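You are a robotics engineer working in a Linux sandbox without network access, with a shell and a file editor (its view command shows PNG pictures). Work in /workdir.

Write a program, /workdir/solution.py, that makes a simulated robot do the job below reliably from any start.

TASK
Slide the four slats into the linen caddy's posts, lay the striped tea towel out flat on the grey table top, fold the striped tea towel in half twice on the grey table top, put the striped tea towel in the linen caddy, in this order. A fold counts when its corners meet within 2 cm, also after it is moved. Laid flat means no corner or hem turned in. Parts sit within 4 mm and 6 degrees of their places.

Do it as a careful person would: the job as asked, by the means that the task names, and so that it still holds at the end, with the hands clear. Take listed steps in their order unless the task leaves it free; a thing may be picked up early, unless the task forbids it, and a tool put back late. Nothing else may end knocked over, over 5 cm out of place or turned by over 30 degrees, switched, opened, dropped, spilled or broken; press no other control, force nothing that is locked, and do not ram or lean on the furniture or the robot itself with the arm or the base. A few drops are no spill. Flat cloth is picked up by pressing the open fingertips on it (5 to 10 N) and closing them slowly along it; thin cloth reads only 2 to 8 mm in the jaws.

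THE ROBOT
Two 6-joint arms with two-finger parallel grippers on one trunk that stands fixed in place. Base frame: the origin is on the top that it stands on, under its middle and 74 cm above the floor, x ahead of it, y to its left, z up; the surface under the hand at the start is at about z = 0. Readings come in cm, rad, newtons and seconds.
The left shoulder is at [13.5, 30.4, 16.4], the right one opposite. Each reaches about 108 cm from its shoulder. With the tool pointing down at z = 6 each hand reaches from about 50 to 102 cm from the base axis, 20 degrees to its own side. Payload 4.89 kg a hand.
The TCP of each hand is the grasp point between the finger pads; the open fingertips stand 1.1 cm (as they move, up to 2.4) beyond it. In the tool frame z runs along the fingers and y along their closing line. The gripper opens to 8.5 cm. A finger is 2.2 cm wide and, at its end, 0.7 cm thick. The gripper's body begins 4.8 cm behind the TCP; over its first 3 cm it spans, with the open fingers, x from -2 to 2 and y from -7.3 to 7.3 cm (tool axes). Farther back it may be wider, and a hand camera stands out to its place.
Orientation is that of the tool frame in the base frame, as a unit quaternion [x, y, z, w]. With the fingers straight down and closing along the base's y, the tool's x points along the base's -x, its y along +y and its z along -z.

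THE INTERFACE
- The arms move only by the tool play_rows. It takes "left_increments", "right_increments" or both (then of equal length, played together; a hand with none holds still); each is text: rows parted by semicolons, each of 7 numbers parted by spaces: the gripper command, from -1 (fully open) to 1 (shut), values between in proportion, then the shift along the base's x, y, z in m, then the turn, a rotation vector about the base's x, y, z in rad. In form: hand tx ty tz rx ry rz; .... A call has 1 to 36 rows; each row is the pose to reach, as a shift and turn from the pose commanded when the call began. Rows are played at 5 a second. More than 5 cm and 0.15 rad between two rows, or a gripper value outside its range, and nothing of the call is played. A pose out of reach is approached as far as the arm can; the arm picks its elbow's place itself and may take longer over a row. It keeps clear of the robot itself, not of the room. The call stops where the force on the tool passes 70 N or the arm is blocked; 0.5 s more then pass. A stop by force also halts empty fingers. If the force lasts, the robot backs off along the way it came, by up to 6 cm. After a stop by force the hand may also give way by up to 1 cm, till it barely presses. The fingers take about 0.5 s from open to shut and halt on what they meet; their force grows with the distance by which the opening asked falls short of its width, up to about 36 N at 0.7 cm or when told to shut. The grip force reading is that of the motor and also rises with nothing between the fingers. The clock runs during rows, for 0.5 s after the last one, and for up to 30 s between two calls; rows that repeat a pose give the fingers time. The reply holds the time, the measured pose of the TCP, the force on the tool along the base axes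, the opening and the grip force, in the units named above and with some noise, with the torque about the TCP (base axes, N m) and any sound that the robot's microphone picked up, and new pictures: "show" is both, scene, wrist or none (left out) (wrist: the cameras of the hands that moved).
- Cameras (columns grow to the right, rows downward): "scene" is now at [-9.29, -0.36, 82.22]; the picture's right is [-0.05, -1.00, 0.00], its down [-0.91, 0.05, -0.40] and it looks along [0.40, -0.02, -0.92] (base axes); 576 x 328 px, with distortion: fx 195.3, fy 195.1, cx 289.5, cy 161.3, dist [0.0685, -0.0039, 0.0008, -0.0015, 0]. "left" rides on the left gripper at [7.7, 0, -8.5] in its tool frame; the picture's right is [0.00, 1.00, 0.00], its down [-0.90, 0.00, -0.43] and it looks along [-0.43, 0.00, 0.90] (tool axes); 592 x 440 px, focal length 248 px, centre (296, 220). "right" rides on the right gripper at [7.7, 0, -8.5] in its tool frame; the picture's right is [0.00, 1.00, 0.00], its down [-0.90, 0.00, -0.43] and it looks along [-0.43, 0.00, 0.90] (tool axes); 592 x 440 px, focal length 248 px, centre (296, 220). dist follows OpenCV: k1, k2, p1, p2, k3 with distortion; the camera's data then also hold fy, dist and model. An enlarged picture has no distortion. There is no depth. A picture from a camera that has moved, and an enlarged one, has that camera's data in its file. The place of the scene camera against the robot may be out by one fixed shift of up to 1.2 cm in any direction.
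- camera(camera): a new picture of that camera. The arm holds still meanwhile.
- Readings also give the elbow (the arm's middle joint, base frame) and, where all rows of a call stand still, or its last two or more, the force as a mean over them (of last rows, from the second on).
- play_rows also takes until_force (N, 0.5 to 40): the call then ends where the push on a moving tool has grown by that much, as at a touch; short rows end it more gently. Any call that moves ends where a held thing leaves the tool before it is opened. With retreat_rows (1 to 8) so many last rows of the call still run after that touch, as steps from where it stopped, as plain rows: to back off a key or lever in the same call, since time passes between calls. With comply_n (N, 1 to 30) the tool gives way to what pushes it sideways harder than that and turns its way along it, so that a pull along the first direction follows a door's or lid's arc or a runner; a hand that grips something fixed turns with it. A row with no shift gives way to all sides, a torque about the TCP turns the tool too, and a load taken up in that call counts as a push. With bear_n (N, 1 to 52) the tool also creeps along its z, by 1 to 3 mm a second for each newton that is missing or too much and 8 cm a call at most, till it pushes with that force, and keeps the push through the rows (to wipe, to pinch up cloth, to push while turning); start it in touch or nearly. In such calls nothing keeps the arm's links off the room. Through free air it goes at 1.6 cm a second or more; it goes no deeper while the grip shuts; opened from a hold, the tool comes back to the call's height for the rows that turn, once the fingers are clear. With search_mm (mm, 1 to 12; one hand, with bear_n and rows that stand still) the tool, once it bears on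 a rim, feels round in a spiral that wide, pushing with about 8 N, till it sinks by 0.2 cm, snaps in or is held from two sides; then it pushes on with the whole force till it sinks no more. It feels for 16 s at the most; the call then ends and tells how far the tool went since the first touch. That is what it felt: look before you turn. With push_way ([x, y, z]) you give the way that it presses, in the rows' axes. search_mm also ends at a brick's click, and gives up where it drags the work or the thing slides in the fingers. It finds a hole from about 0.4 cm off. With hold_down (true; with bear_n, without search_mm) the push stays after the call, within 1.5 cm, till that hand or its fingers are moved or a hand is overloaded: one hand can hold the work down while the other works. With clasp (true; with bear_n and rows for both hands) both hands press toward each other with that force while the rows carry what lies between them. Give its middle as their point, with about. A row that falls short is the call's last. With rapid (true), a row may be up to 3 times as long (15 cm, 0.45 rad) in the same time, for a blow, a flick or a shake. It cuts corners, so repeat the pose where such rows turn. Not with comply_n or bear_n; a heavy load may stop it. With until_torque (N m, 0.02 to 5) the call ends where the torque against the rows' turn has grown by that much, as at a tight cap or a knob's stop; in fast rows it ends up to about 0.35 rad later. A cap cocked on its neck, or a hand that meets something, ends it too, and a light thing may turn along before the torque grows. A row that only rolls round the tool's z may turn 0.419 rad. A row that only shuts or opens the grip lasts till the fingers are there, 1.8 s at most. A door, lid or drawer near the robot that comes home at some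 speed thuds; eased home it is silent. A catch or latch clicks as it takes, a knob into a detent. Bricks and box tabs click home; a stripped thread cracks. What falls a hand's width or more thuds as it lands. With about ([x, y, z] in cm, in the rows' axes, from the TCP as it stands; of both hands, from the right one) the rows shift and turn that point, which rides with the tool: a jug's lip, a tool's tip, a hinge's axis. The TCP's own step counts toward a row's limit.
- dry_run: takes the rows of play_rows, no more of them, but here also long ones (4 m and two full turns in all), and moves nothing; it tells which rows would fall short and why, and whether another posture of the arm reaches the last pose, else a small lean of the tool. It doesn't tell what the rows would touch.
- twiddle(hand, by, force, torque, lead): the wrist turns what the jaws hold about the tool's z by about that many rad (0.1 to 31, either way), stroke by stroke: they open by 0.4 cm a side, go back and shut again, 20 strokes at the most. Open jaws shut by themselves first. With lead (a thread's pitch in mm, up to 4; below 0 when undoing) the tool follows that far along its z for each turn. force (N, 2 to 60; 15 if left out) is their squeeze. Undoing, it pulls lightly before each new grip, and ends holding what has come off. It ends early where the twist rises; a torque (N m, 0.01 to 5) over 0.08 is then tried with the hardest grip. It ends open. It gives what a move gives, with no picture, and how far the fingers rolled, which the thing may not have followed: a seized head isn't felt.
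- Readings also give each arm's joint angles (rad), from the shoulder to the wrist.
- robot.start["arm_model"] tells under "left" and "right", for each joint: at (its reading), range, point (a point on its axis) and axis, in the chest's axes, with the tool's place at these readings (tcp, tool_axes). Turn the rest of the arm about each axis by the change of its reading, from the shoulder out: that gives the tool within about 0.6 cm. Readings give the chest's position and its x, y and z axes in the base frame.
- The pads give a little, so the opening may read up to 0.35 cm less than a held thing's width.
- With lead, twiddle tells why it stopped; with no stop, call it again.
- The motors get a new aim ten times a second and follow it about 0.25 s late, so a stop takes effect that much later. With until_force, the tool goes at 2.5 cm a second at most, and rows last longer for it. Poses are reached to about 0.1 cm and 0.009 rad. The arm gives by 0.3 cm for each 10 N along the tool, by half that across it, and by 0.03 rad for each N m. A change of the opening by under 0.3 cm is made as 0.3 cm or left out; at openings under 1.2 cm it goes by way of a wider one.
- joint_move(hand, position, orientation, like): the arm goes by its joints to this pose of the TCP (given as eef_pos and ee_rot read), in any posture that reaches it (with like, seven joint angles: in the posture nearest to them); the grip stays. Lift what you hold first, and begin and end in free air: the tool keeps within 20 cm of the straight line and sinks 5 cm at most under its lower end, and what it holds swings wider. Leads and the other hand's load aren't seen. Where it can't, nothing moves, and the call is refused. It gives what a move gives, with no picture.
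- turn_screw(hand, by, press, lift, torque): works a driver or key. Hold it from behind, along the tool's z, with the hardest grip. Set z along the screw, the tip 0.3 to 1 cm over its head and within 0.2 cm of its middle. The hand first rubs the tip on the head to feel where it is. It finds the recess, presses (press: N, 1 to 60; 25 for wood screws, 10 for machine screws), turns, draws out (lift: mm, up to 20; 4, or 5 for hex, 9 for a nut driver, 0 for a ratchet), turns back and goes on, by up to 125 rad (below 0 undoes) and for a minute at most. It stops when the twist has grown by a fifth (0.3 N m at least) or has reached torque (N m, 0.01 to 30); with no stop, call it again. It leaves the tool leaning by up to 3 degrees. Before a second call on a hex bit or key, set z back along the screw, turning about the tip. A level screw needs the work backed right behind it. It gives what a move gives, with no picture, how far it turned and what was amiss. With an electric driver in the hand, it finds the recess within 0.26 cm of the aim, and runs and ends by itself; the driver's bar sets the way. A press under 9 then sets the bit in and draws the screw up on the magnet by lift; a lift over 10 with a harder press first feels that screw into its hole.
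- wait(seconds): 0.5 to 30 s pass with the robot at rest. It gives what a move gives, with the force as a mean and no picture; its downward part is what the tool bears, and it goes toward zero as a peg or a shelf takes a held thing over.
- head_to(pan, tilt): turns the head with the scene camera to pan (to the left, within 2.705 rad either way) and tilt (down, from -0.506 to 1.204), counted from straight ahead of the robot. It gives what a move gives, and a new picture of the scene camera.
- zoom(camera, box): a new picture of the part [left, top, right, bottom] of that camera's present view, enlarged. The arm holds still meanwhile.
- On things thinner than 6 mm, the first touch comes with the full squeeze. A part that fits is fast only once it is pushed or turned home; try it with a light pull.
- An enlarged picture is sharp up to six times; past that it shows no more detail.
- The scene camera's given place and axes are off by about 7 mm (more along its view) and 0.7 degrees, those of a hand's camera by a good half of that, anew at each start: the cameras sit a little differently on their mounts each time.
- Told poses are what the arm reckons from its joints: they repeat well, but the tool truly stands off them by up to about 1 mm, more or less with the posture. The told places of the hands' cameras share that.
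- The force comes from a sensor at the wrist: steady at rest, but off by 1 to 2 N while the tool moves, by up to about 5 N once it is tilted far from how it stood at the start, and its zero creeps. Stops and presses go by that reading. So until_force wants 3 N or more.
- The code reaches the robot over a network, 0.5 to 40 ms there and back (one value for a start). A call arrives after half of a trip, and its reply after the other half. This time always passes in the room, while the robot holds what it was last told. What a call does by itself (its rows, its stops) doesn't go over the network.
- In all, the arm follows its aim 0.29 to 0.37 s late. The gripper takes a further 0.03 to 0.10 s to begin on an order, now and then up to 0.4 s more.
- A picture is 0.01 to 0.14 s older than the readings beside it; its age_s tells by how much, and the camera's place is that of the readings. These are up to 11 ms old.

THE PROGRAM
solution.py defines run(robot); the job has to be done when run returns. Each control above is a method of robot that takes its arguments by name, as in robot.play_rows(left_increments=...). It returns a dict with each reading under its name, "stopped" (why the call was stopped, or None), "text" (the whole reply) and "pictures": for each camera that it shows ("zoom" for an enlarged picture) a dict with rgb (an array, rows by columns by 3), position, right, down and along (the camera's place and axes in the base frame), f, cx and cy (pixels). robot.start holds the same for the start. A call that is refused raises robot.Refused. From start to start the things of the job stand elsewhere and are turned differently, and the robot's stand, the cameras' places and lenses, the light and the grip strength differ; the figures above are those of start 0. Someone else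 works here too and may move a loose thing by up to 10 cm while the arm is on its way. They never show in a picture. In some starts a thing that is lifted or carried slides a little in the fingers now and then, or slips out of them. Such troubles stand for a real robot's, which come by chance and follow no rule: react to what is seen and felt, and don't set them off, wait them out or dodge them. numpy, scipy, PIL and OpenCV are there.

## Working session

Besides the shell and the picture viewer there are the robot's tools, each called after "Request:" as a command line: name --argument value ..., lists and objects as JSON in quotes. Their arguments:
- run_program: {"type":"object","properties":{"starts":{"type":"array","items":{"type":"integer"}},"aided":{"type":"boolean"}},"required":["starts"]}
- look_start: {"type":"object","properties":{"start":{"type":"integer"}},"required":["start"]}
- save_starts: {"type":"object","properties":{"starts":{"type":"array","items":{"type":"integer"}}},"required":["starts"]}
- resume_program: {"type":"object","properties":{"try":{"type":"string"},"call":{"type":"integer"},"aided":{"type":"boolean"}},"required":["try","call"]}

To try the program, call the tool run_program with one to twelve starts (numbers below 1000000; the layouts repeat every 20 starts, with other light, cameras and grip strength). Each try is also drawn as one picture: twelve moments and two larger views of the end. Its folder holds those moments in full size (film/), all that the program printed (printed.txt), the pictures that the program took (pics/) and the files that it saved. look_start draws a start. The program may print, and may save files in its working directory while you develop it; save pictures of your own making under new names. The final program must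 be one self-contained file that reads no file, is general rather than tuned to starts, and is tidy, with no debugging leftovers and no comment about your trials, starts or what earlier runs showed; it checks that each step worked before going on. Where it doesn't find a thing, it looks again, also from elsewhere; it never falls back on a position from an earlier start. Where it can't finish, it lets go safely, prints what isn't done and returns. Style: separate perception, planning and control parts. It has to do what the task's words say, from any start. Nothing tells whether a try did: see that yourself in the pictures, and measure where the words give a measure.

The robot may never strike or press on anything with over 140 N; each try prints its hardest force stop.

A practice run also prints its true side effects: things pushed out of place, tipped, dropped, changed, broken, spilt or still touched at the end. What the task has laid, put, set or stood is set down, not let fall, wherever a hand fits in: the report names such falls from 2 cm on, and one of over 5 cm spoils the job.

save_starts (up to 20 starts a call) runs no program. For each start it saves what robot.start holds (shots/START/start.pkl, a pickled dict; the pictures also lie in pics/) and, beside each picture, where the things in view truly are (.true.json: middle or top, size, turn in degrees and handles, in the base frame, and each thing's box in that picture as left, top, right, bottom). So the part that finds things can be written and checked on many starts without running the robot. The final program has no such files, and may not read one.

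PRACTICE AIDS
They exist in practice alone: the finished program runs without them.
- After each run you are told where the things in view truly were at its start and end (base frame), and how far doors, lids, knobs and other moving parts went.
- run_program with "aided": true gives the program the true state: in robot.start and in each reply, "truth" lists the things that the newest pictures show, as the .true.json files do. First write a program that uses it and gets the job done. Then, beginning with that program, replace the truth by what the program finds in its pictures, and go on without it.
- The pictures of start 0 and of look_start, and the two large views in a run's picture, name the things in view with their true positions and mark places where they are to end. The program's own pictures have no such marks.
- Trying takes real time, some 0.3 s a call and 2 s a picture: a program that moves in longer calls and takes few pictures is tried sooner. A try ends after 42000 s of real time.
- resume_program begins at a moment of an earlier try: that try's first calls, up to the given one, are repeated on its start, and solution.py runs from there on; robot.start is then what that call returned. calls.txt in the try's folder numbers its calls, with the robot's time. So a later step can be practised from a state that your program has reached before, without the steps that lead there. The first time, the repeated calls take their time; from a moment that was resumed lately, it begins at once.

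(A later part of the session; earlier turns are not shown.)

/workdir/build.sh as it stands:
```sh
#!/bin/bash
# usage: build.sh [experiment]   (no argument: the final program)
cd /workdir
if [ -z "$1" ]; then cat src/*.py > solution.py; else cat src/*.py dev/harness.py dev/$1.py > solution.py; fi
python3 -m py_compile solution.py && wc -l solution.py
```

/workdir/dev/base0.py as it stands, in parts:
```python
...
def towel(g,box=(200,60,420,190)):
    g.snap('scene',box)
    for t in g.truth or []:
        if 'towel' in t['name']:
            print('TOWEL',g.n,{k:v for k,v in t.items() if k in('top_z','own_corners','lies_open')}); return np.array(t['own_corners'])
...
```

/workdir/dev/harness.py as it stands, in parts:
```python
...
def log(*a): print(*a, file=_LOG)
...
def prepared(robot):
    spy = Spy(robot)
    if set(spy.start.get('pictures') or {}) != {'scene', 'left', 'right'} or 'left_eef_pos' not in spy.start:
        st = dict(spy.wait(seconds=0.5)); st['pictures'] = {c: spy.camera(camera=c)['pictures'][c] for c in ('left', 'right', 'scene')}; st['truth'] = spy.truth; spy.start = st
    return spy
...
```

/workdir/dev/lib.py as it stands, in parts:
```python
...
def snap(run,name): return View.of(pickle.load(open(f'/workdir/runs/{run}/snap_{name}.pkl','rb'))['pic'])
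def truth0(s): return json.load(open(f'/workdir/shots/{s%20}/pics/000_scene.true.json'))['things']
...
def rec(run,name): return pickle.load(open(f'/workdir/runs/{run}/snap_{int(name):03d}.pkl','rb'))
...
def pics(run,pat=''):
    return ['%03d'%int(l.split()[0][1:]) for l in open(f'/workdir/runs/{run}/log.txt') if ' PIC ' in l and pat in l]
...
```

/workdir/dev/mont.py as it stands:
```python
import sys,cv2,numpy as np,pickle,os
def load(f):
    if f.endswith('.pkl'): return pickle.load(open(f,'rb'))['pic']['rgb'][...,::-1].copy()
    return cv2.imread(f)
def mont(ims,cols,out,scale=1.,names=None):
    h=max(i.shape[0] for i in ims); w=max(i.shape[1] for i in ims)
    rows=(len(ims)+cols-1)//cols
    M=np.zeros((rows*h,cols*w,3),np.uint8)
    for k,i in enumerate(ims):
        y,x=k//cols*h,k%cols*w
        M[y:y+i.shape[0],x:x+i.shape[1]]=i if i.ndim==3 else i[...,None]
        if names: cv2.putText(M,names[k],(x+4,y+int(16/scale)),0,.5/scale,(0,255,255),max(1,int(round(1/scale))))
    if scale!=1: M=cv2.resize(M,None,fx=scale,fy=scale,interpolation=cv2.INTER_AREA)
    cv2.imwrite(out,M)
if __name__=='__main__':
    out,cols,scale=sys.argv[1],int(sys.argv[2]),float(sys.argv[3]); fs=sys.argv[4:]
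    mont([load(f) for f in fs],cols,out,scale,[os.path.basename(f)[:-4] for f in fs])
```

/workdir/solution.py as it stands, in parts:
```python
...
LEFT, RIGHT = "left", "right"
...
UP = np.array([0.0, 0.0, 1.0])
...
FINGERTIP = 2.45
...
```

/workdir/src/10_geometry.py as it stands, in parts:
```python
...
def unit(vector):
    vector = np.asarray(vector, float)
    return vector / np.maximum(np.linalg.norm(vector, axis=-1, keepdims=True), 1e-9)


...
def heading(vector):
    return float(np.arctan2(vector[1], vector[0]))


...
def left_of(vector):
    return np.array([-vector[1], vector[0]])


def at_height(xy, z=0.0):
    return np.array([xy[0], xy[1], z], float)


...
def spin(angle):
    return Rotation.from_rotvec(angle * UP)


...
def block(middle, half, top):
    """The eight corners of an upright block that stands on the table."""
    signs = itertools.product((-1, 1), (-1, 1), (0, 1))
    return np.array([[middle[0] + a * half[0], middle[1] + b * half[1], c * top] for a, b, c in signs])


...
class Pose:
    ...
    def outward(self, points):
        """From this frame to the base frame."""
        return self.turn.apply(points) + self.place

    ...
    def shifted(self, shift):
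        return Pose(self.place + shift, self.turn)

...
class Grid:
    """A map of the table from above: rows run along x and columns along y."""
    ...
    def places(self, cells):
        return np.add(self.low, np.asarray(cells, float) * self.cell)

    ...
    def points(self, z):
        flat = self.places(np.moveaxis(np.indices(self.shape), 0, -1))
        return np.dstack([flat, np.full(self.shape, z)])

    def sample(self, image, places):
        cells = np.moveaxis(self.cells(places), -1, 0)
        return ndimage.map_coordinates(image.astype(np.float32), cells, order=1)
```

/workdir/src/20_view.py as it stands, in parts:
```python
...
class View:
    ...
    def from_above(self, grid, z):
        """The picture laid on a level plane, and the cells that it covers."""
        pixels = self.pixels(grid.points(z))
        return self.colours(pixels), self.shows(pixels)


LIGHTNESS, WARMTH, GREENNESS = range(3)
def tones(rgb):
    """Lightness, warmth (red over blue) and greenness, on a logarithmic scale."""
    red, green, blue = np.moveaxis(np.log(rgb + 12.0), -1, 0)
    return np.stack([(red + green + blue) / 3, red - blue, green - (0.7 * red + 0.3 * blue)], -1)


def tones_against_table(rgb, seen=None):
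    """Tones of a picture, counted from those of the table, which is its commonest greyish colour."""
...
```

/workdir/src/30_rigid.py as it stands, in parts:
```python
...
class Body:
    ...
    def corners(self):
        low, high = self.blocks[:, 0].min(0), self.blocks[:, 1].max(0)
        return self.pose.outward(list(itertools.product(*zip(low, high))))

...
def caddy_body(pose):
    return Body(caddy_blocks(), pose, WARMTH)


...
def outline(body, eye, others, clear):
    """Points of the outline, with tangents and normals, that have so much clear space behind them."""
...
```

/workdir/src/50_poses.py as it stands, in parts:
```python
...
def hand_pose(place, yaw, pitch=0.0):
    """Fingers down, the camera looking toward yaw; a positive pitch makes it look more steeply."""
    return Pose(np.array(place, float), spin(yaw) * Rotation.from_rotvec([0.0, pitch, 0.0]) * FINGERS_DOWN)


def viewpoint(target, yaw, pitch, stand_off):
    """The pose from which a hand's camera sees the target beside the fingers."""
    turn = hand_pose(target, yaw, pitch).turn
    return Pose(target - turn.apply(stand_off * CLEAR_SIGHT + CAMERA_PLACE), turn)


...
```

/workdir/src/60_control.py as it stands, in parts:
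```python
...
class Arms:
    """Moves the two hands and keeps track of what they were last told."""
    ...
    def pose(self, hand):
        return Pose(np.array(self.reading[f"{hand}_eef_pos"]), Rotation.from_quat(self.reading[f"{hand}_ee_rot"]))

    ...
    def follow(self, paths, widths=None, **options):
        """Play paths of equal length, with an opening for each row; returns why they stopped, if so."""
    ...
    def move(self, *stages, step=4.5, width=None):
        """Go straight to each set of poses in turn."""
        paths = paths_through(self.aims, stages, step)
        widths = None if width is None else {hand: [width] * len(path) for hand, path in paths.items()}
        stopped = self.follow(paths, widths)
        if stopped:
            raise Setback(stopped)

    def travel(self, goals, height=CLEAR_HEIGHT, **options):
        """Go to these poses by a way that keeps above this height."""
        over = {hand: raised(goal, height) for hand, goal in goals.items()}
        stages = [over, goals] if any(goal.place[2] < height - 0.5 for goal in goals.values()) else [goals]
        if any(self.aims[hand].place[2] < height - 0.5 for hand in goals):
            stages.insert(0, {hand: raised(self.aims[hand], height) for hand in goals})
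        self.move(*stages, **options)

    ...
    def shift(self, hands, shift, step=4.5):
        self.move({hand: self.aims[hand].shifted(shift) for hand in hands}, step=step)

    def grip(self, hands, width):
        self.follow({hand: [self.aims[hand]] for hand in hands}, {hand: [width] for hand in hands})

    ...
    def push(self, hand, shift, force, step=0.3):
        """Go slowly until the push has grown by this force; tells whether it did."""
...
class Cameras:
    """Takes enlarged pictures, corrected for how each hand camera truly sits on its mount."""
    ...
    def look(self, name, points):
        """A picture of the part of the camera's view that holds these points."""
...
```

View /workdir/v/a.png

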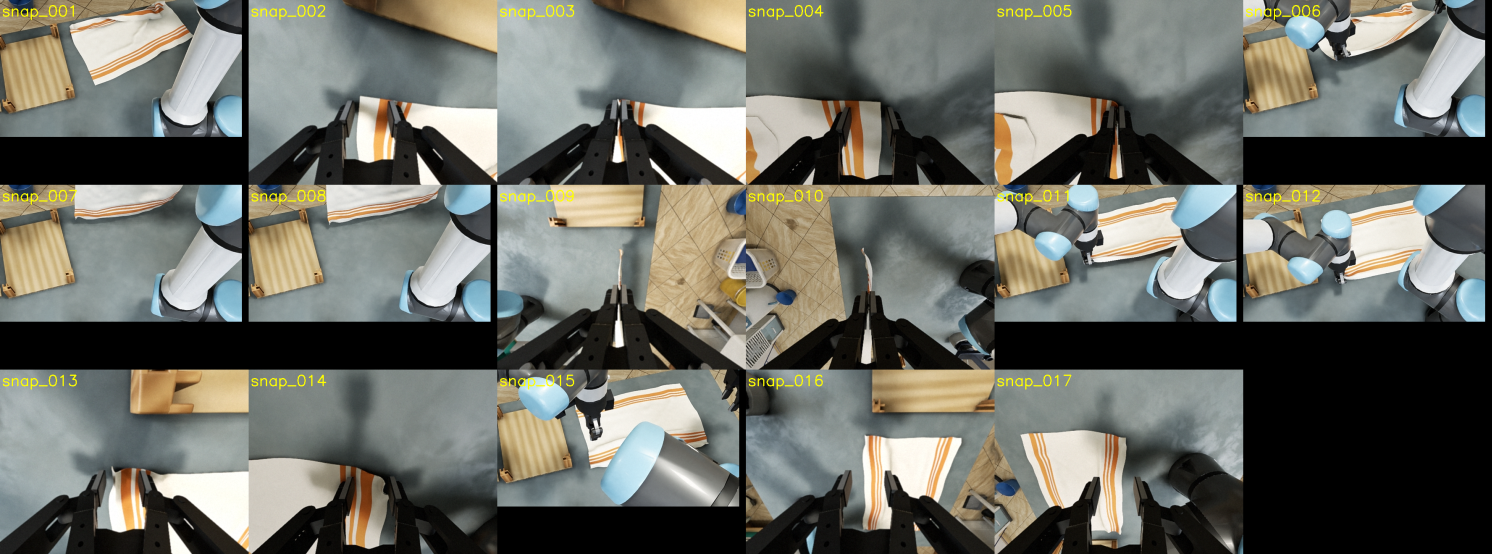

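View /workdir/v/b.png

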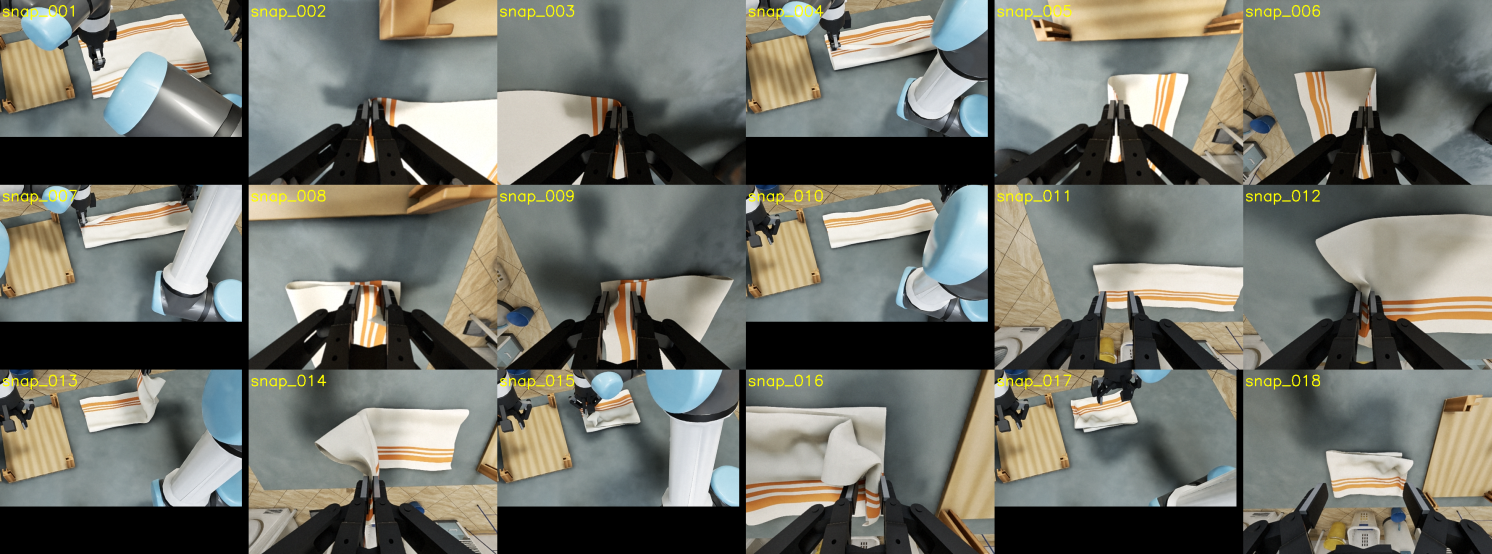

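```bash
cd /workdir; cat > dev/x4.py <<'EOF'
SHOW_TOWEL = True
def towel_truth(robot):
    return next(np.array(t['own_corners']) for t in robot.truth if 'own_corners' in t)
def do_pinch(arms, poses, w, press=0.22, n=5):
    arms.travel({h: p.shifted((FINGERTIP + 1.3) * UP) for h, p in poses.items()}, height=7.0, width=w)
    for h in poses: arms.push(h, -2.5 * UP, 4.0)
    depth = [press] + [press - 0.06 * (k + 1) / n - 0.02 * (k % 2) for k in range(n)]
    arms.follow({h: [arms.aims[h].shifted(-d * UP) for d in depth] for h in poses}, {h: list(np.linspace(w, 0, n + 1)) for h in poses})
def run(robot):
    robot = prepared(robot); arms = Arms(robot); cams = Cameras(robot, arms)
    arms.travel({RIGHT: hand_pose([45, -45, 25], np.pi / 2)})
    for w, inside, aside in [(2.0, 0.5, 1.2), (1.5, 0.3, 1.2), (2.4, 0.7, 1.2), (2.0, 1.5, 1.2), (3.5, 1.2, 1.2)]:
        cams.look('scene', block((45, -30), (20, 30), 3)); C = towel_truth(robot)[:, :2]
        FL, FR = C[1], C[2]; e = unit(FR - FL); n = -left_of(e)
        spot = FL + aside * e + inside * n
        log('VARIANT', w, inside)
        arms.move({RIGHT: viewpoint(at_height(spot, 1.0), np.pi / 2, -0.75, 26.0)}, width=8.5)
        near = block(spot, (4, 1), 5)
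        do_pinch(arms, {LEFT: hand_pose(at_height(spot), heading(e))}, w)
        cams.look(RIGHT, near)
        arms.shift([LEFT], 0.5 * UP); arms.shift([LEFT], at_height(2.5 * n, 5.0), 2.0); cams.look(RIGHT, near + at_height(2.5 * n, 2.0))
        cams.look(LEFT, arms.pose(LEFT).outward(block((0, 0), (1.5, 2.5), 3.0)))
        arms.shift([LEFT], -at_height(2.5 * n, 5.0) + at_height(w / 2 * n), 2.0)
        arms.grip([LEFT], w); cams.look(RIGHT, near)
        arms.shift([LEFT], 8 * UP); cams.look(RIGHT, near)
EOF
./build.sh x4
```

```text
1216 solution.py
```

Request:
resume_program --try "006_start1" --call 74 --aided true

```text
start 1: the program ran to its end; ended at 185 s after 80 calls; force stops 0; side effects: none; picture: runs/013_start1/film.png
truly, at the start (base frame, cm): linen caddy middle [46.4, 8.1, 3.2], turned 91.0 degrees; long green slat middle [46.7, 23.8, 3.3], turned -177.0 degrees; short green slat middle [46.6, 27.2, 3.3], turned -177.0 degrees; short green slat middle [46.4, 30.5, 3.3], turned -177.0 degrees; long green slat middle [46.2, 33.9, 3.3], turned -177.0 degrees; striped tea towel middle [44.3, -27.4, 2.1], its own corners [[32.4, -29.8, 0.1], [35.9, -20.3, 0.1], [41.0, -20.1, 0.1], [53.1, -34.0, 0.1]], 21% lying open; grey table top top [27.0, -11.0, 0.0], turned 90.0 degrees; linen caddy top [46.4, 8.1, 0.8], turned 91.0 degrees; slat rack middle [46.5, 28.9, 1.1], turned 93.0 degrees
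truly, at the end (base frame, cm): linen caddy middle [46.4, 8.1, 3.2], turned 91.0 degrees; long green slat middle [46.7, 23.8, 3.3], turned -177.0 degrees; short green slat middle [46.6, 27.2, 3.3], turned -177.0 degrees; short green slat middle [46.4, 30.5, 3.3], turned -177.0 degrees; long green slat middle [46.2, 33.9, 3.3], turned -177.0 degrees; striped tea towel middle [45.1, -31.7, 0.2], its own corners [[30.4, -7.8, 0.1], [58.8, -9.9, 0.1], [60.2, -53.8, 0.1], [29.2, -53.3, 0.9]], 97% lying open; grey table top top [27.0, -11.0, 0.0], turned 90.0 degrees; linen caddy top [46.4, 8.1, 0.8], turned 91.0 degrees; slat rack middle [46.5, 28.9, 1.1], turned 93.0 degrees
```

```bash
cd /workdir; python3 - <<'EOF'
import sys; sys.path.insert(0,'dev')
from lib import *
P=pics('013_start1')[3:]
ims=[cv2.resize(rec('013_start1',p)['pic']['rgb'][...,::-1],(300,220)) for p in P if rec('013_start1',p)['cam']!='scene']
mont(ims,5,'v/a.png')
EOF
grep -E "VARIANT|PIC scene|do_pinch \||NOTE" runs/013_start1/log.txt | cut -c1-200
```

```text
#4 PIC scene prepared ([[29.7, -9.9, 0.3], [58.4, -10.5, 0.6], [58.9, -55.4, 0.1], [28.5, -54.5, 1.0]], 0.96, 1.8)
#6 PIC scene look ([[29.7, -9.9, 0.3], [58.4, -10.5, 0.6], [58.9, -55.4, 0.1], [28.5, -54.5, 1.0]], 0.96, 1.8)
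VARIANT 2.0 0.5
#10 t=112.5 do_pinch | l [57.96, -11.75, 2.57] y-89.4 F[-0.8, 0.8, 4.3] T[-0.06, 0.02, 0.03] op0.0 
#21 PIC scene look ([[29.7, -9.9, 0.3], [59.1, -10.5, 0.2], [58.9, -55.4, 0.1], [28.5, -54.5, 1.0]], 0.97, 1.8)
VARIANT 1.5 0.3
#25 t=134.5 do_pinch | l [58.83, -11.74, 2.57] y-90.4 F[-0.3, 0.4, 3.2] T[-0.02, -0.01, 0.02] op0.15 
#36 PIC scene look ([[29.6, -9.9, 0.2], [59.4, -10.5, 0.2], [58.9, -55.4, 0.1], [28.5, -54.5, 1.0]], 0.97, 1.7)
VARIANT 2.4 0.7
#40 t=147.7 do_pinch | l [58.71, -11.73, 2.57] y-90.9 F[-1.5, 1.3, 4.0] T[-0.1, -0.05, 0.02] op0.0 
#51 PIC scene look ([[29.0, -9.4, 0.1], [60.0, -10.8, 0.2], [58.9, -55.4, 0.1], [28.5, -54.5, 0.9]], 0.98, 1.4)
VARIANT 2.0 1.5
#55 t=165.4 do_pinch | l [58.51, -11.96, 2.57] y-91.4 F[-0.8, 0.9, 4.1] T[-0.07, 0.0, 0.03] op0.0 
#66 PIC scene look ([[29.0, -9.3, 0.1], [60.2, -10.9, 0.1], [58.9, -55.4, 0.1], [28.5, -54.5, 0.9]], 0.99, 1.3)
VARIANT 3.5 1.2
#70 t=178.4 do_pinch | l [59.02, -12.12, 2.62] y-91.9 F[-1.1, 0.6, 6.8] T[0.0, 0.0, 0.04] op0.2 
```

View /workdir/v/a.png

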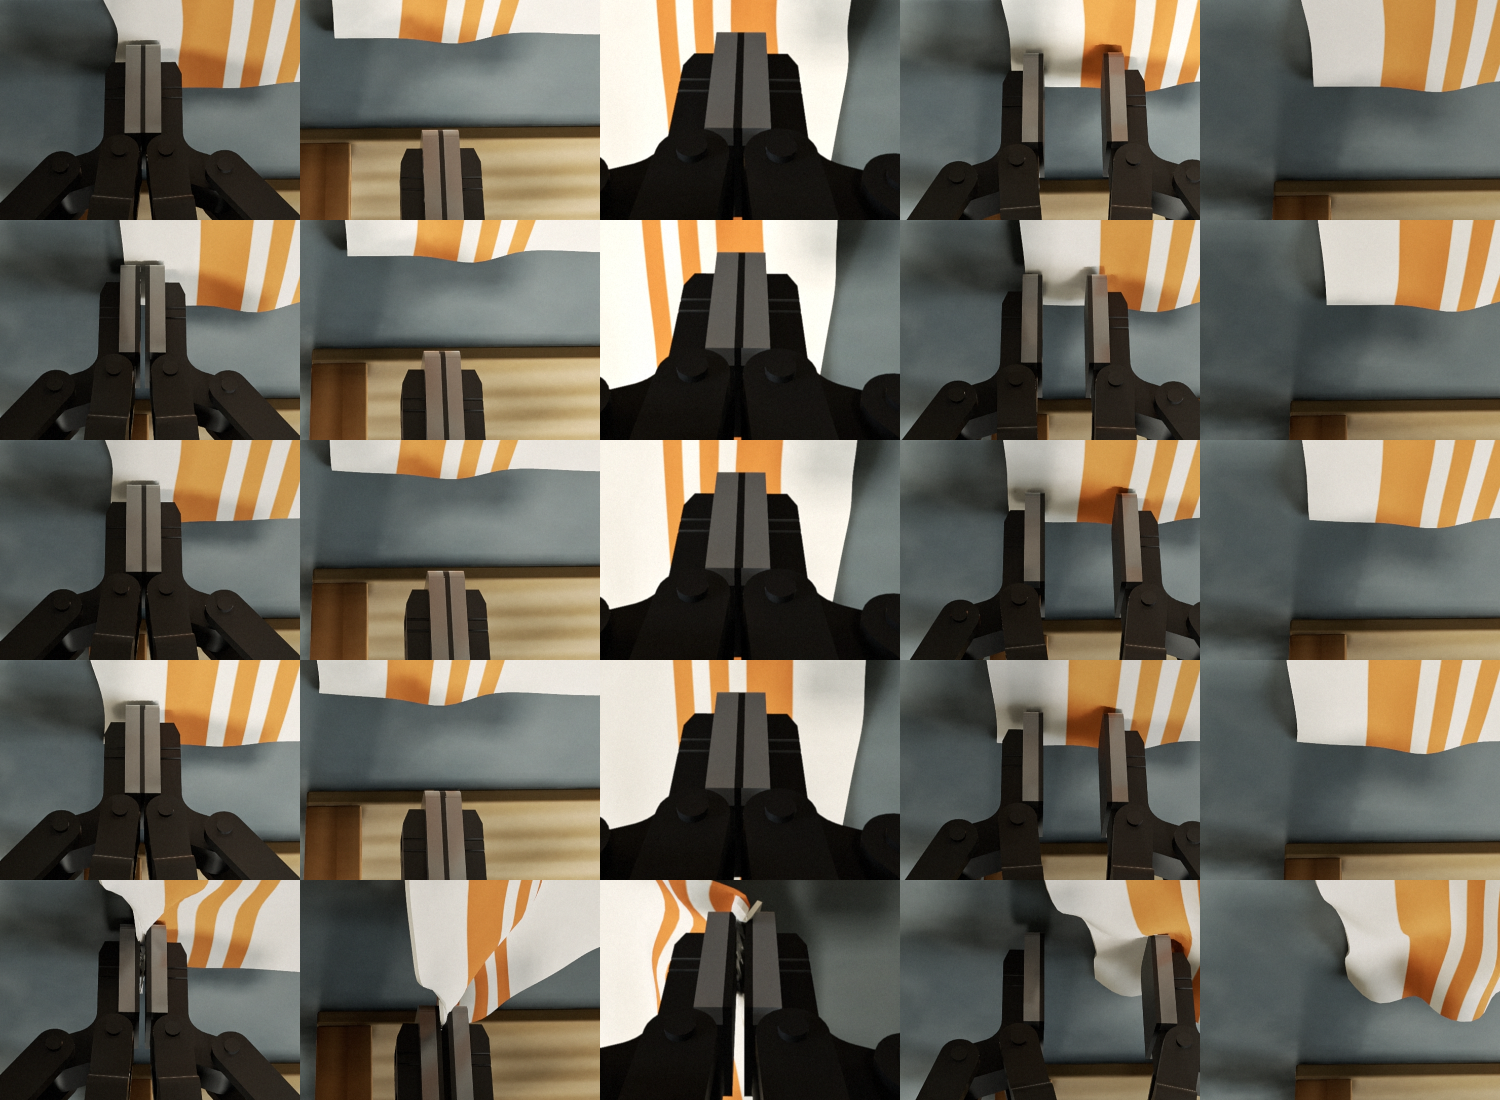

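```bash
cd /workdir; sed -n 1,75p src/30_rigid.py; grep -n "^def \|^class " src/30_rigid.py; sed -n '/^def spot_caddy/,/^def slat_colour/p' src/30_rigid.py; python3 - <<'EOF'
import sys; sys.path.insert(0,'dev')
from lib import *
for s in range(20):
    T=truth0(s); c=[t for t in T if t['name']=='linen caddy'][0]; tb=[t for t in T if 'table' in t['name']][0]; tw=[t for t in T if 'towel' in t['name']][0]
    print(s,c.get('middle'),c.get('turn'),tb.get('top'),tb.get('size'),tb.get('turn'),tw.get('middle'))
print(c.keys())
EOF
```

```text
# ======================================================================================
# Perception: the caddy and the slats
# ======================================================================================

TONE_STEP = {WARMTH: 0.35, GREENNESS: 0.08}


def caddy_blocks():
    """The caddy as blocks (low corner, high corner): its floor, and four slotted posts."""
    blocks = [[[*-CADDY_HALF, 0.0], [*CADDY_HALF, CADDY_FLOOR]]]
    inner, deep = -POST_HALF, -POST_HALF - SLOT_DEPTH
    post = np.array([[[inner, inner], [POST_HALF, POST_HALF]],
                     [[deep, SLOT_HALF], [inner, POST_HALF]], [[deep, inner], [inner, -SLOT_HALF]],
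                     [[SLOT_HALF, deep], [POST_HALF, inner]], [[inner, deep], [-SLOT_HALF, inner]]])
    for signs in itertools.product((-1, 1), repeat=2):
        for low, high in np.sort((post + POST_PLACE) * signs, axis=1):
            blocks.append([[*low, CADDY_FLOOR], [*high, POST_TOP]])
    return np.array(blocks)


@dataclass(frozen=True)
class Body:
    """A rigid thing that is made of blocks, with the tone that tells it from its background."""
    blocks: np.ndarray
    pose: Pose
    tone: int

    def at(self, pose):
        return replace(self, pose=pose)

    def corners(self):
        low, high = self.blocks[:, 0].min(0), self.blocks[:, 1].max(0)
        return self.pose.outward(list(itertools.product(*zip(low, high))))

    def gap(self, points):
        """How near the nearest of these points comes to the body."""
        points = self.pose.inward(points)[:, None]
        outside = np.maximum(self.blocks[:, 0] - points, points - self.blocks[:, 1])
        return float(outside.max(axis=-1).min())

    def crosses(self, starts, ends):
        """Which of these stretches pass through the body."""
        starts = self.pose.inward(starts)[:, None]
        ways = self.pose.inward(ends).reshape(-1, 1, 3) - starts
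        ways = np.where(np.abs(ways) < 1e-9, 1e-9, ways)
        a, b = (self.blocks[:, 0] - starts) / ways, (self.blocks[:, 1] - starts) / ways
        enter, leave = np.minimum(a, b).max(-1), np.maximum(a, b).min(-1)
        return np.any((enter < leave) & (leave > 0) & (enter < 1), axis=1)


def caddy_body(pose):
    return Body(caddy_blocks(), pose, WARMTH)


def slat_body(length, pose):
    """A slat; its frame lies at its middle, with x along it and y through it."""
    half = np.array([length, SLAT_THICKNESS, SLAT_HEIGHT]) / 2
    return Body(np.array([[-half, half]]), pose, GREENNESS)


def slat_length(slat):
    return float(2 * slat.blocks[0, 1, 0])


def outline(body, eye, others, clear):
    """Points of the outline, with tangents and normals, that have so much clear space behind them."""
    local_eye = body.pose.inward(eye)
    points, tangents, normals = [], [], []
    for (low, high), axis, a, b in itertools.product(body.blocks, range(3), (-1, 1), (-1, 1)):
        tangent, first, second = np.roll(np.eye(3), -axis, axis=0)
        faces = a * first + b * second
        middle = (low + high) / 2 + faces * ((high - low) / 2 - EDGE_RADIUS)
        sight = local_eye - middle
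10:def caddy_blocks():
24:class Body:
53:def caddy_body(pose):
57:def slat_body(length, pose):
63:def slat_length(slat):
67:def outline(body, eye, others, clear):
96:class EdgeMatches:
109:def match_edges(view, body, reach, others=(), by_tone=False):
146:class Fit:
157:def fit_body(views, body, freedom, others=(), reach=12):
173:def calibrate(sightings, caddy):
189:def oblong(half, angle, cell, size):
196:def spot_caddy(view):
215:def slat_colour(rgb):
222:def spot_green(view):
233:class SlatEvidence:
293:def find_slats(views, middle, caddy, known, lengths):
def spot_caddy(view):
    """Find the caddy roughly, as a wooden rectangle with table all round it."""
    grid = Grid((0.0, -60.0), (90.0, 70.0), 0.5)
    rgb, seen = view.from_above(grid, CADDY_FLOOR)
    wood = np.clip((tones_against_table(rgb, seen)[..., WARMTH] - 0.1) / 0.2, 0, 1)
    wood = np.where(seen, wood, 0.3).astype(np.float32)
    best_score, best = 0.55, None
    for angle in np.radians(np.arange(-90, 90, 1.5)):
        inside, whole = (oblong(CADDY_HALF + rim, angle, grid.cell, 91) for rim in (0.0, 1.7))
        band = inside & ~oblong(CADDY_HALF - 2.0, angle, grid.cell, 91)
        around = whole & ~inside
        pattern = 0.5 * (inside / inside.sum() + band / band.sum()) - around / around.sum()
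        scores = cv2.filter2D(wood, -1, pattern.astype(np.float32))
        cell = np.unravel_index(np.argmax(scores), scores.shape)
        if scores[cell] > best_score:
            best_score, best = scores[cell], Pose(at_height(grid.places(cell)), spin(angle))
    return best and caddy_body(best)


def slat_colour(rgb):
0 None None [27.0, -1.0, 0.0] [118.9, 79.0] None None
1 None None [27.0, -11.0, 0.0] [118.9, 79.0] None None
2 None None [27.0, -11.0, 0.0] [118.9, 79.0] None None
3 None None [27.0, -11.0, 0.0] [118.9, 79.0] None None
4 None None [32.0, -1.0, 0.0] [118.9, 79.0] None None
5 None None [27.0, -11.0, 0.0] [118.9, 79.0] None None
6 None None [27.0, -11.0, 0.0] [118.9, 79.0] None None
7 None None [22.0, -11.0, 0.0] [118.9, 79.0] None None
8 None None [27.0, -11.0, 0.0] [118.9, 79.0] None None
9 None None [22.0, -11.0, 0.0] [118.9, 79.0] None None
10 None None [27.0, -11.0, 0.0] [118.9, 79.0] None None
11 None None [27.0, -11.0, 0.0] [118.9, 79.0] None None
12 None None [32.0, -11.0, 0.0] [118.9, 79.0] None None
13 None None [27.0, -11.0, 0.0] [118.9, 79.0] None None
14 None None [32.0, -11.0, 0.0] [118.9, 79.0] None None
15 None None [27.0, -11.0, 0.0] [118.9, 79.0] None None
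16 None None [27.0, -11.0, 0.0] [118.9, 79.0] None None
17 None None [27.0, -11.0, 0.0] [118.9, 79.0] None None
18 None None [27.0, -11.0, 0.0] [118.9, 79.0] None None
19 None None [27.0, -11.0, 0.0] [118.9, 79.0] None None
dict_keys(['name', 'centre', 'size', 'yaw', 'tilt', 'foot_top_z', 'box'])
```

```bash
cd /workdir; python3 - <<'EOF'
import sys; sys.path.insert(0,'dev')
from lib import *
for s in range(20):
    T=truth0(s); c=[t for t in T if t['name']=='linen caddy'][0]; tb=[t for t in T if 'table' in t['name']][0]; tw=[t for t in T if 'towel' in t['name']][0]
    print(s,c['centre'],c['yaw'],tb.get('top'),tb.get('yaw'),tw['centre'],tw['own_corners'][1])
v=snap('006_start1','016'); g=Grid((25,-40),(65,-5),0.05); rgb,seen=v.from_above(g,0.15)
w=tones(rgb)[:,int((40-17)/.05),:]
x=g.places(np.c_[np.arange(len(w)),np.zeros(len(w))])[:,0]
o=w[:,1]>0.5; print(x[1:][o[1:]!=o[:-1]]); b=rgb[:,int((40-17)/.05),0]>175; print(x[1:][b[1:]!=b[:-1]])
EOF
```

```text
0 [49.2, 16.6, 3.2] 97.0 [27.0, -1.0, 0.0] 90.0 [44.3, -17.4, 2.1] [35.9, -10.3, 0.1]
1 [46.4, 8.1, 3.2] 91.0 [27.0, -11.0, 0.0] 90.0 [44.3, -27.4, 2.1] [35.9, -20.3, 0.1]
2 [46.8, 7.6, 3.2] 90.0 [27.0, -11.0, 0.0] 90.0 [44.3, -27.4, 2.1] [35.9, -20.3, 0.1]
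3 [46.7, 8.1, 3.2] 89.0 [27.0, -11.0, 0.0] 90.0 [44.3, -27.4, 2.1] [35.9, -20.3, 0.1]
4 [54.1, 16.8, 3.2] 93.0 [32.0, -1.0, 0.0] 90.0 [49.3, -17.4, 2.1] [40.9, -10.3, 0.1]
5 [45.5, 7.5, 3.2] 90.0 [27.0, -11.0, 0.0] 90.0 [44.3, -27.4, 2.1] [35.9, -20.3, 0.1]
6 [45.5, 7.5, 3.2] 90.0 [27.0, -11.0, 0.0] 90.0 [44.3, -27.4, 2.1] [35.9, -20.3, 0.1]
7 [40.5, 7.5, 3.2] 90.0 [22.0, -11.0, 0.0] 90.0 [39.3, -27.4, 2.1] [30.9, -20.3, 0.1]
8 [48.4, 7.9, 3.2] 92.0 [27.0, -11.0, 0.0] 90.0 [44.3, -27.4, 2.1] [35.9, -20.3, 0.1]
9 [40.5, 7.5, 3.2] 90.0 [22.0, -11.0, 0.0] 90.0 [39.3, -27.4, 2.1] [30.9, -20.3, 0.1]
10 [45.5, 7.5, 3.2] 90.0 [27.0, -11.0, 0.0] 90.0 [44.3, -27.4, 2.1] [35.9, -20.3, 0.1]
11 [45.5, 7.5, 3.2] 90.0 [27.0, -11.0, 0.0] 90.0 [44.3, -27.4, 2.1] [35.9, -20.3, 0.1]
12 [50.5, 7.5, 3.2] 90.0 [32.0, -11.0, 0.0] 90.0 [49.3, -27.4, 2.1] [40.9, -20.3, 0.1]
13 [49.4, 6.6, 3.2] 89.0 [27.0, -11.0, 0.0] 90.0 [44.3, -27.4, 2.1] [35.9, -20.3, 0.1]
14 [50.5, 7.5, 3.2] 90.0 [32.0, -11.0, 0.0] 90.0 [49.3, -27.4, 2.1] [40.9, -20.3, 0.1]
15 [45.5, 7.5, 3.2] 90.0 [27.0, -11.0, 0.0] 90.0 [44.3, -27.4, 2.1] [35.9, -20.3, 0.1]
16 [45.5, 7.5, 3.2] 90.0 [27.0, -11.0, 0.0] 90.0 [44.3, -27.4, 2.1] [35.9, -20.3, 0.1]
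17 [45.5, 7.5, 3.2] 90.0 [27.0, -11.0, 0.0] 90.0 [44.3, -27.4, 2.1] [35.9, -20.3, 0.1]
18 [45.5, 7.5, 3.2] 90.0 [27.0, -11.0, 0.0] 90.0 [44.3, -27.4, 2.1] [35.9, -20.3, 0.1]
19 [49.2, 6.7, 3.2] 93.0 [27.0, -11.0, 0.0] 90.0 [44.3, -27.4, 2.1] [35.9, -20.3, 0.1]
[30.9  32.25 32.95 33.25 34.05 34.35 52.15 52.6  53.35 53.7  54.5  55.9 ]
[28.45 58.5 ]
```

```bash
cd /workdir; cat > src/40_cloth.py <<'EOF'


# ======================================================================================
# Perception: the table and the towel
# ======================================================================================

TOWEL_MAP = Grid((16.0, -84.0), (82.0, 30.0), 0.15)
OUTLINE_STEP = 0.25


@dataclass(frozen=True)
class Room:
    """The free part of the table: its far edge, its right edge and the caddy on its left."""
    far: float
    right: float
    caddy: Body

    @property
    def left(self):
        return float(self.caddy.corners()[:, 1].min())


def find_room(view, caddy):
    """Follow the table forward and to the right from under the camera until its grey ends."""
    rgb, seen = view.from_above(TOWEL_MAP, 0.0)
    off_table = ~seen | (tones_against_table(rgb, seen)[..., WARMTH] > 0.2)
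    row, column = TOWEL_MAP.cells(view.camera.place).astype(int)
    band = int(18.0 / TOWEL_MAP.cell)
    shares = off_table[row:, column - band:column + band].mean(axis=1), off_table[row - band:row + band, column::-1].mean(axis=0)
    far, right = (np.argmax(np.r_[share, 1.0] > 0.5) * TOWEL_MAP.cell for share in shares)
    return Room(view.camera.place[0] + far, view.camera.place[1] - right, caddy)


def disc(radius):
    size = 2 * int(round(radius / TOWEL_MAP.cell)) + 1
    return cv2.getStructuringElement(cv2.MORPH_ELLIPSE, (size, size))


def grown(mask, radius):
    change = cv2.dilate if radius > 0 else cv2.erode
    return change(mask.astype(np.uint8), disc(abs(radius))).astype(bool)


def parts_touching(mask, seeds):
    labels = ndimage.label(mask)[0]
    return mask & np.isin(labels, labels[seeds])


def hidden_by(points, view, z):
    """The cells at this height that lie behind the hull of these points."""
    eye = view.camera.place
    shadow = eye + (points - eye) * (eye[2] - z) / (eye[2] - points[:, 2:])
    cells = cv2.convexHull(np.round(TOWEL_MAP.cells(shadow)[:, ::-1]).astype(np.int32))
    return cv2.fillConvexPoly(np.zeros(TOWEL_MAP.shape, np.uint8), cells, 1).astype(bool)


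def towel_cells(rgb, clear):
    """The cells of the towel and of its stripes. Shadows and sheen are soft, the towel's edge is sharp."""
    tone = tones_against_table(rgb, clear)
    stripes = clear & (tone[..., WARMTH] > 0.45) & (tone[..., LIGHTNESS] > -0.9)
    if stripes.sum() * TOWEL_MAP.cell ** 2 < 1.0:
        return None
    red = np.log(cv2.GaussianBlur(rgb[..., 0], (0, 0), 0.8) + 12.0)
    grey, white = np.median(red[clear & ~grown(stripes, 10.0)]), np.percentile(red[grown(stripes, 1.0) & clear], 80)
    slope = np.hypot(*np.gradient(red)) / TOWEL_MAP.cell
    plain = grown(clear & (slope < 0.2) & (red < (grey + white) / 2), -0.45) & ~grown(stripes, 2.0)
    markers = np.zeros(TOWEL_MAP.shape, np.int32)
    markers[parts_touching(plain, grown(~clear, 1.0))] = 1
    markers[stripes | (clear & (red > white - 0.15 * (white - grey)))] = 2
    red = np.where(clear, np.clip(150 * (red - white) + 230, 30, 255), 0).astype(np.uint8)
    labels = cv2.watershed(np.dstack([red] * 3), markers)
    return clear & (labels == 2), stripes
EOF
cat > dev/t10.py <<'EOF'
import sys; sys.path.insert(0,'/workdir/dev')
from lib import *
def room_of(s):
    T=truth0(s); c=[t for t in T if t['name']=='linen caddy'][0]; tb=[t for t in T if 'table' in t['name']][0]
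    return Room(tb['top'][0]+39.5,tb['top'][1]-59.45,caddy_body(Pose(at_height(c['centre']),spin(np.radians(c['yaw']-90)))))
if __name__=='__main__':
  ims=[]
  for s in (0,13,2,3,4,5,7,9):
    for n in ('W0','W1'):
        v=snap(f'009_start{s}',n); room=room_of(s); rgb,seen=v.from_above(TOWEL_MAP,0.2); P=TOWEL_MAP.points(0)
        clear=seen&(P[...,0]<room.far-0.8)&(P[...,1]>room.right+0.8)&~grown(hidden_by(room.caddy.corners(),v,0.2),0.8)
        m,st=towel_cells(rgb,clear); im=rgb[...,::-1].astype(np.uint8).copy(); im[~clear]//=2
        im[m&~grown(m,-0.15)]=(0,0,255); c=TOWEL_MAP.cells([room.far-22,room.right+43]).astype(int)
        ims.append(im[max(c[0]-110,0):c[0]+110,c[1]-180:c[1]+180][::-1,::-1])
  mont(ims,4,'/workdir/v/a.png')
EOF
python3 dev/t10.py
```

```text
(no output)
```

View /workdir/v/a.png

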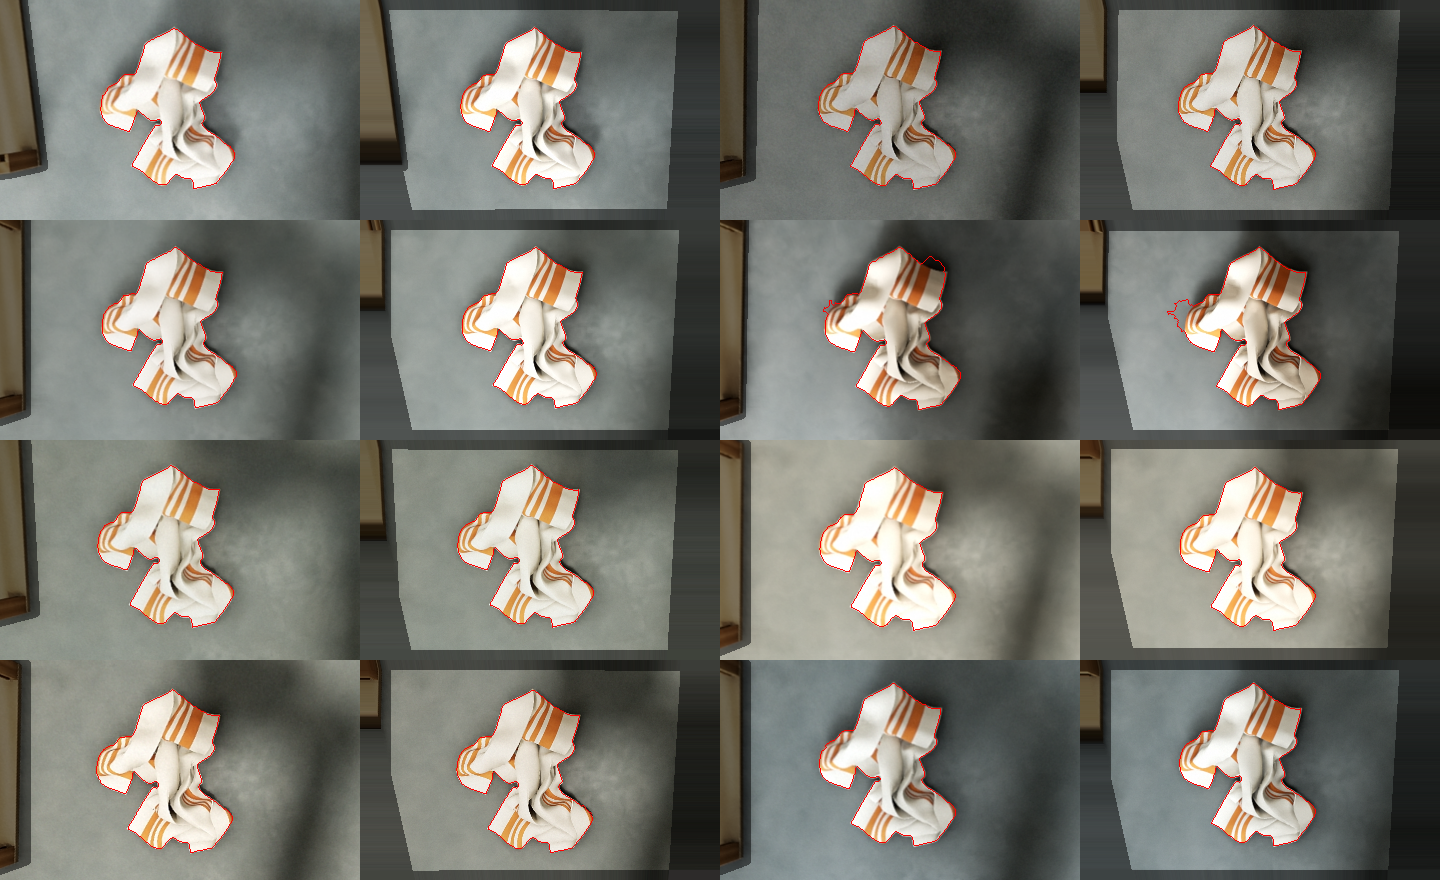

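```bash
cd /workdir; python3 - <<'EOF'
p='src/40_cloth.py'; s=open(p).read()
s=s[:s.index("    red = np.where(clear, np.clip(150")]
s+='''    levels = np.where(clear, np.clip(120 * (red - white) + 230, 30, 255), 0).astype(np.uint8)
    basin = clear & (cv2.watershed(np.dstack([levels] * 3), markers) != 1)
    nearest = ndimage.distance_transform_edt(grown(basin | ~clear, 0.45), return_distances=False, return_indices=True)
    cells = grown(grown(basin & (red > red[tuple(nearest)] + 0.15) | stripes, 0.3), -0.3)
    return ndimage.binary_fill_holes(cells), stripes


@dataclass(frozen=True)
class Corner:
    """A point of the outline, with the ways from it along the hem and along the short edge.

    The score tells how well the stripes and the angle there suit a true corner of the towel.
    """
    place: np.ndarray
    hem: np.ndarray
    edge: np.ndarray
    score: float

    @property
    def is_true(self):
        return self.score > 0.5

    @property
    def inward(self):
        return unit(self.hem + self.edge)


class Towel:
    """The towel as it lies: its cells on the map, its outline and the corners of that."""

    def __init__(self, cells, stripes):
        self.cells, self.stripes = cells, stripes
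        self.area = cells.sum() * TOWEL_MAP.cell ** 2
        contour = max(cv2.findContours(cells.astype(np.uint8), cv2.RETR_EXTERNAL, cv2.CHAIN_APPROX_NONE)[0], key=len)
        points = ndimage.gaussian_filter1d(TOWEL_MAP.places(contour[:, 0, ::-1]), 1.0, axis=0, mode="wrap")
        run = np.r_[0.0, np.cumsum(np.linalg.norm(np.diff(points, axis=0), axis=1))]
        self.outline = np.column_stack([np.interp(np.arange(0, run[-1], OUTLINE_STEP), run, part) for part in points.T])
        self.middle = self.outline.mean(axis=0)
        self.corners = [self.corner_at(index) for index in self.bends()]

    @staticmethod
    def seen_in(view, room):
        """The towel on the free part of the table, if it is there."""
        rgb, seen = view.from_above(TOWEL_MAP, CLOTH_TOP)
        x, y, _ = np.moveaxis(TOWEL_MAP.points(0.0), -1, 0)
        free = (x < room.far) & (y > room.right) & ~hidden_by(room.caddy.corners(), view, CLOTH_TOP)
        found = towel_cells(rgb, ndimage.binary_erosion(seen & free & (y < room.caddy.pose.place[1]), disc(0.45)))
        if found is None:
            return None
        cells, stripes = found
        labels, count = ndimage.label(cells)
        largest = np.argmax(ndimage.sum_labels(grown(stripes, 4.0), labels, range(1, count + 1))) + 1
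        return Towel(labels == largest, stripes) if (labels == largest).sum() * TOWEL_MAP.cell ** 2 > 20.0 else None

    def bends(self):
        """Where the outline turns sharply outward."""
        span = int(2.0 / OUTLINE_STEP)
        before = unit(self.outline - np.roll(self.outline, span, axis=0))
        after = unit(np.roll(self.outline, -span, axis=0) - self.outline)
        turn = np.arctan2(before[:, 0] * after[:, 1] - before[:, 1] * after[:, 0], (before * after).sum(axis=1))
        turn *= np.sign(turn.sum())
        return np.flatnonzero((turn > 0.55) & (turn == ndimage.maximum_filter1d(turn, 2 * span + 1, mode="wrap")))

    def corner_at(self, index):
        place = self.outline[index]
        steps = np.arange(int(0.5 / OUTLINE_STEP), int(3.5 / OUTLINE_STEP))
        arms = [self.outline.take(index + side * steps, axis=0, mode="wrap") for side in (-1, 1)]
        ways = [unit(arm[len(arm) // 2:].mean(axis=0) - arm[:len(arm) // 2].mean(axis=0)) for arm in arms]
        crookedness = sum(np.std(arm @ left_of(way)) for arm, way in zip(arms, ways))
        shape = np.clip(1.1 - (ways[0] @ ways[1]) ** 2 - crookedness, 0.0, 1.1)
        return max((Corner(place, hem, edge, shape * self.stripe_match(place, hem, edge)) for hem, edge in (ways, ways[::-1])),
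                   key=lambda corner: corner.score)

    def stripe_match(self, place, hem, edge):
        """The share of lines across the hem on which a white band is followed by the wide stripe."""
        depths = np.arange(0.4, 4.6, 0.15)
        lines = place + np.arange(0.7, 4.0, 0.5)[:, None, None] * hem + depths[:, None] * edge
        orange = TOWEL_MAP.sample(self.stripes, lines) > 0.5
        first = depths[orange.argmax(axis=1)]
        return float(np.mean((1.3 < first) & (first < 3.2) & (orange.sum(axis=1) >= 5)))
'''
s=s.replace("OUTLINE_STEP = 0.25\n","OUTLINE_STEP = 0.25\nCLOTH_TOP = 0.25\n")
open(p,'w').write(s)
EOF
cat >> dev/lib.py <<'EOF'
def room_of(s):
    T=truth0(s); c=[t for t in T if t['name']=='linen caddy'][0]; tb=[t for t in T if 'table' in t['name']][0]
    return Room(tb['top'][0]+39.5,tb['top'][1]-59.45,caddy_body(Pose(at_height(c['centre']),spin(np.radians(c['yaw']-90)))))
def draw_towel(v,room,truth=None,box=((-46,3),(-2,72)),scale=1.):
    rgb,seen=v.from_above(TOWEL_MAP,CLOTH_TOP); im=rgb[...,::-1].astype(np.uint8).copy(); im[~seen]=0; t=Towel.seen_in(v,room)
    px=lambda p: tuple(int(round(x)) for x in TOWEL_MAP.cells(p)[::-1])
    if t:
        cv2.polylines(im,[np.array([px(p) for p in t.outline])],True,(0,0,255),1)
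        for c in t.corners:
            cv2.circle(im,px(c.place),4,(0,255,0) if c.is_true else (255,0,255),1)
            if c.score>0: cv2.line(im,px(c.place),px(c.place+5*c.score*c.hem),(0,200,0),2)
    for th in truth or []:
        for c in th.get('own_corners',[]): cv2.circle(im,px(c),2,(255,0,0),-1)
    a=TOWEL_MAP.cells([room.far+box[0][0],room.right+box[1][0]]).astype(int).clip(0); b=TOWEL_MAP.cells([room.far+box[0][1],room.right+box[1][1]]).astype(int)
    im=im[a[0]:b[0],a[1]:b[1]][::-1,::-1]
    return t,cv2.resize(im,None,fx=scale,fy=scale,interpolation=cv2.INTER_AREA)
EOF
cat > dev/t10.py <<'EOF'
import sys; sys.path.insert(0,'/workdir/dev')
from lib import *
ims=[]
for s in (0,13,2,3,4,5,7,9):
    t0=time.time(); t,im=draw_towel(snap(f'009_start{s}','W0'),room_of(s),truth0(s),((-38,-6),(25,60))); ims.append(im)
    print(s,round(time.time()-t0,2),[(c.place.round(1).tolist(),round(c.score,2)) for c in t.corners if c.score>0])
mont(ims,4,'/workdir/v/a.png')
EOF
python3 dev/t10.py
```

```text
0 0.41 [([53.1, -23.9], np.float64(1.01)), ([56.7, -16.7], np.float64(0.26)), ([46.6, -6.0], np.float64(0.15)), ([43.0, -6.1], np.float64(0.24)), ([41.2, -10.1], np.float64(0.42)), ([36.2, -10.4], np.float64(1.03)), ([33.1, -15.1], np.float64(0.55))]
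13 0.35 [([53.2, -33.8], np.float64(1.0)), ([57.1, -26.7], np.float64(0.39)), ([47.7, -16.1], np.float64(0.1)), ([42.8, -15.9], np.float64(0.34)), ([41.2, -19.8], np.float64(0.3)), ([36.0, -20.2], np.float64(1.03)), ([33.1, -25.0], np.float64(0.45))]
2 0.37 [([53.1, -33.9], np.float64(1.02)), ([56.9, -26.8], np.float64(0.25)), ([47.5, -16.5], np.float64(0.19)), ([42.8, -16.4], np.float64(0.33)), ([41.3, -20.2], np.float64(0.42)), ([36.2, -20.5], np.float64(1.04)), ([33.2, -25.5], np.float64(0.39))]
3 0.34 [([52.9, -34.6], np.float64(1.01)), ([56.9, -27.7], np.float64(0.51)), ([42.7, -16.8], np.float64(0.22)), ([41.1, -20.7], np.float64(0.43)), ([35.9, -20.9], np.float64(1.03)), ([33.0, -25.7], np.float64(0.46))]
4 0.33 [([58.5, -23.6], np.float64(0.98)), ([62.1, -16.4], np.float64(0.25)), ([52.4, -5.8], np.float64(0.14)), ([47.9, -5.9], np.float64(0.22)), ([46.3, -9.7], np.float64(0.43)), ([41.1, -10.1], np.float64(1.02)), ([38.2, -15.0], np.float64(0.53))]
5 0.33 [([52.9, -34.0], np.float64(1.0)), ([56.8, -26.8], np.float64(0.25)), ([47.2, -16.1], np.float64(0.23)), ([41.1, -19.9], np.float64(0.28)), ([36.0, -20.2], np.float64(1.04)), ([33.0, -24.9], np.float64(0.54))]
7 0.34 [([47.5, -33.5], np.float64(1.02)), ([51.4, -26.5], np.float64(0.39)), ([41.9, -15.7], np.float64(0.07)), ([37.9, -15.3], np.float64(0.24)), ([35.7, -19.4], np.float64(0.29)), ([30.6, -19.7], np.float64(1.02)), ([27.4, -24.3], np.float64(0.5))]
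9 0.34 [([48.5, -33.9], np.float64(0.99)), ([52.4, -26.6], np.float64(0.24)), ([42.4, -15.9], np.float64(0.16)), ([38.0, -16.1], np.float64(0.32)), ([36.5, -20.0], np.float64(0.43)), ([31.4, -20.1], np.float64(1.04)), ([28.3, -25.1], np.float64(0.52))]
```

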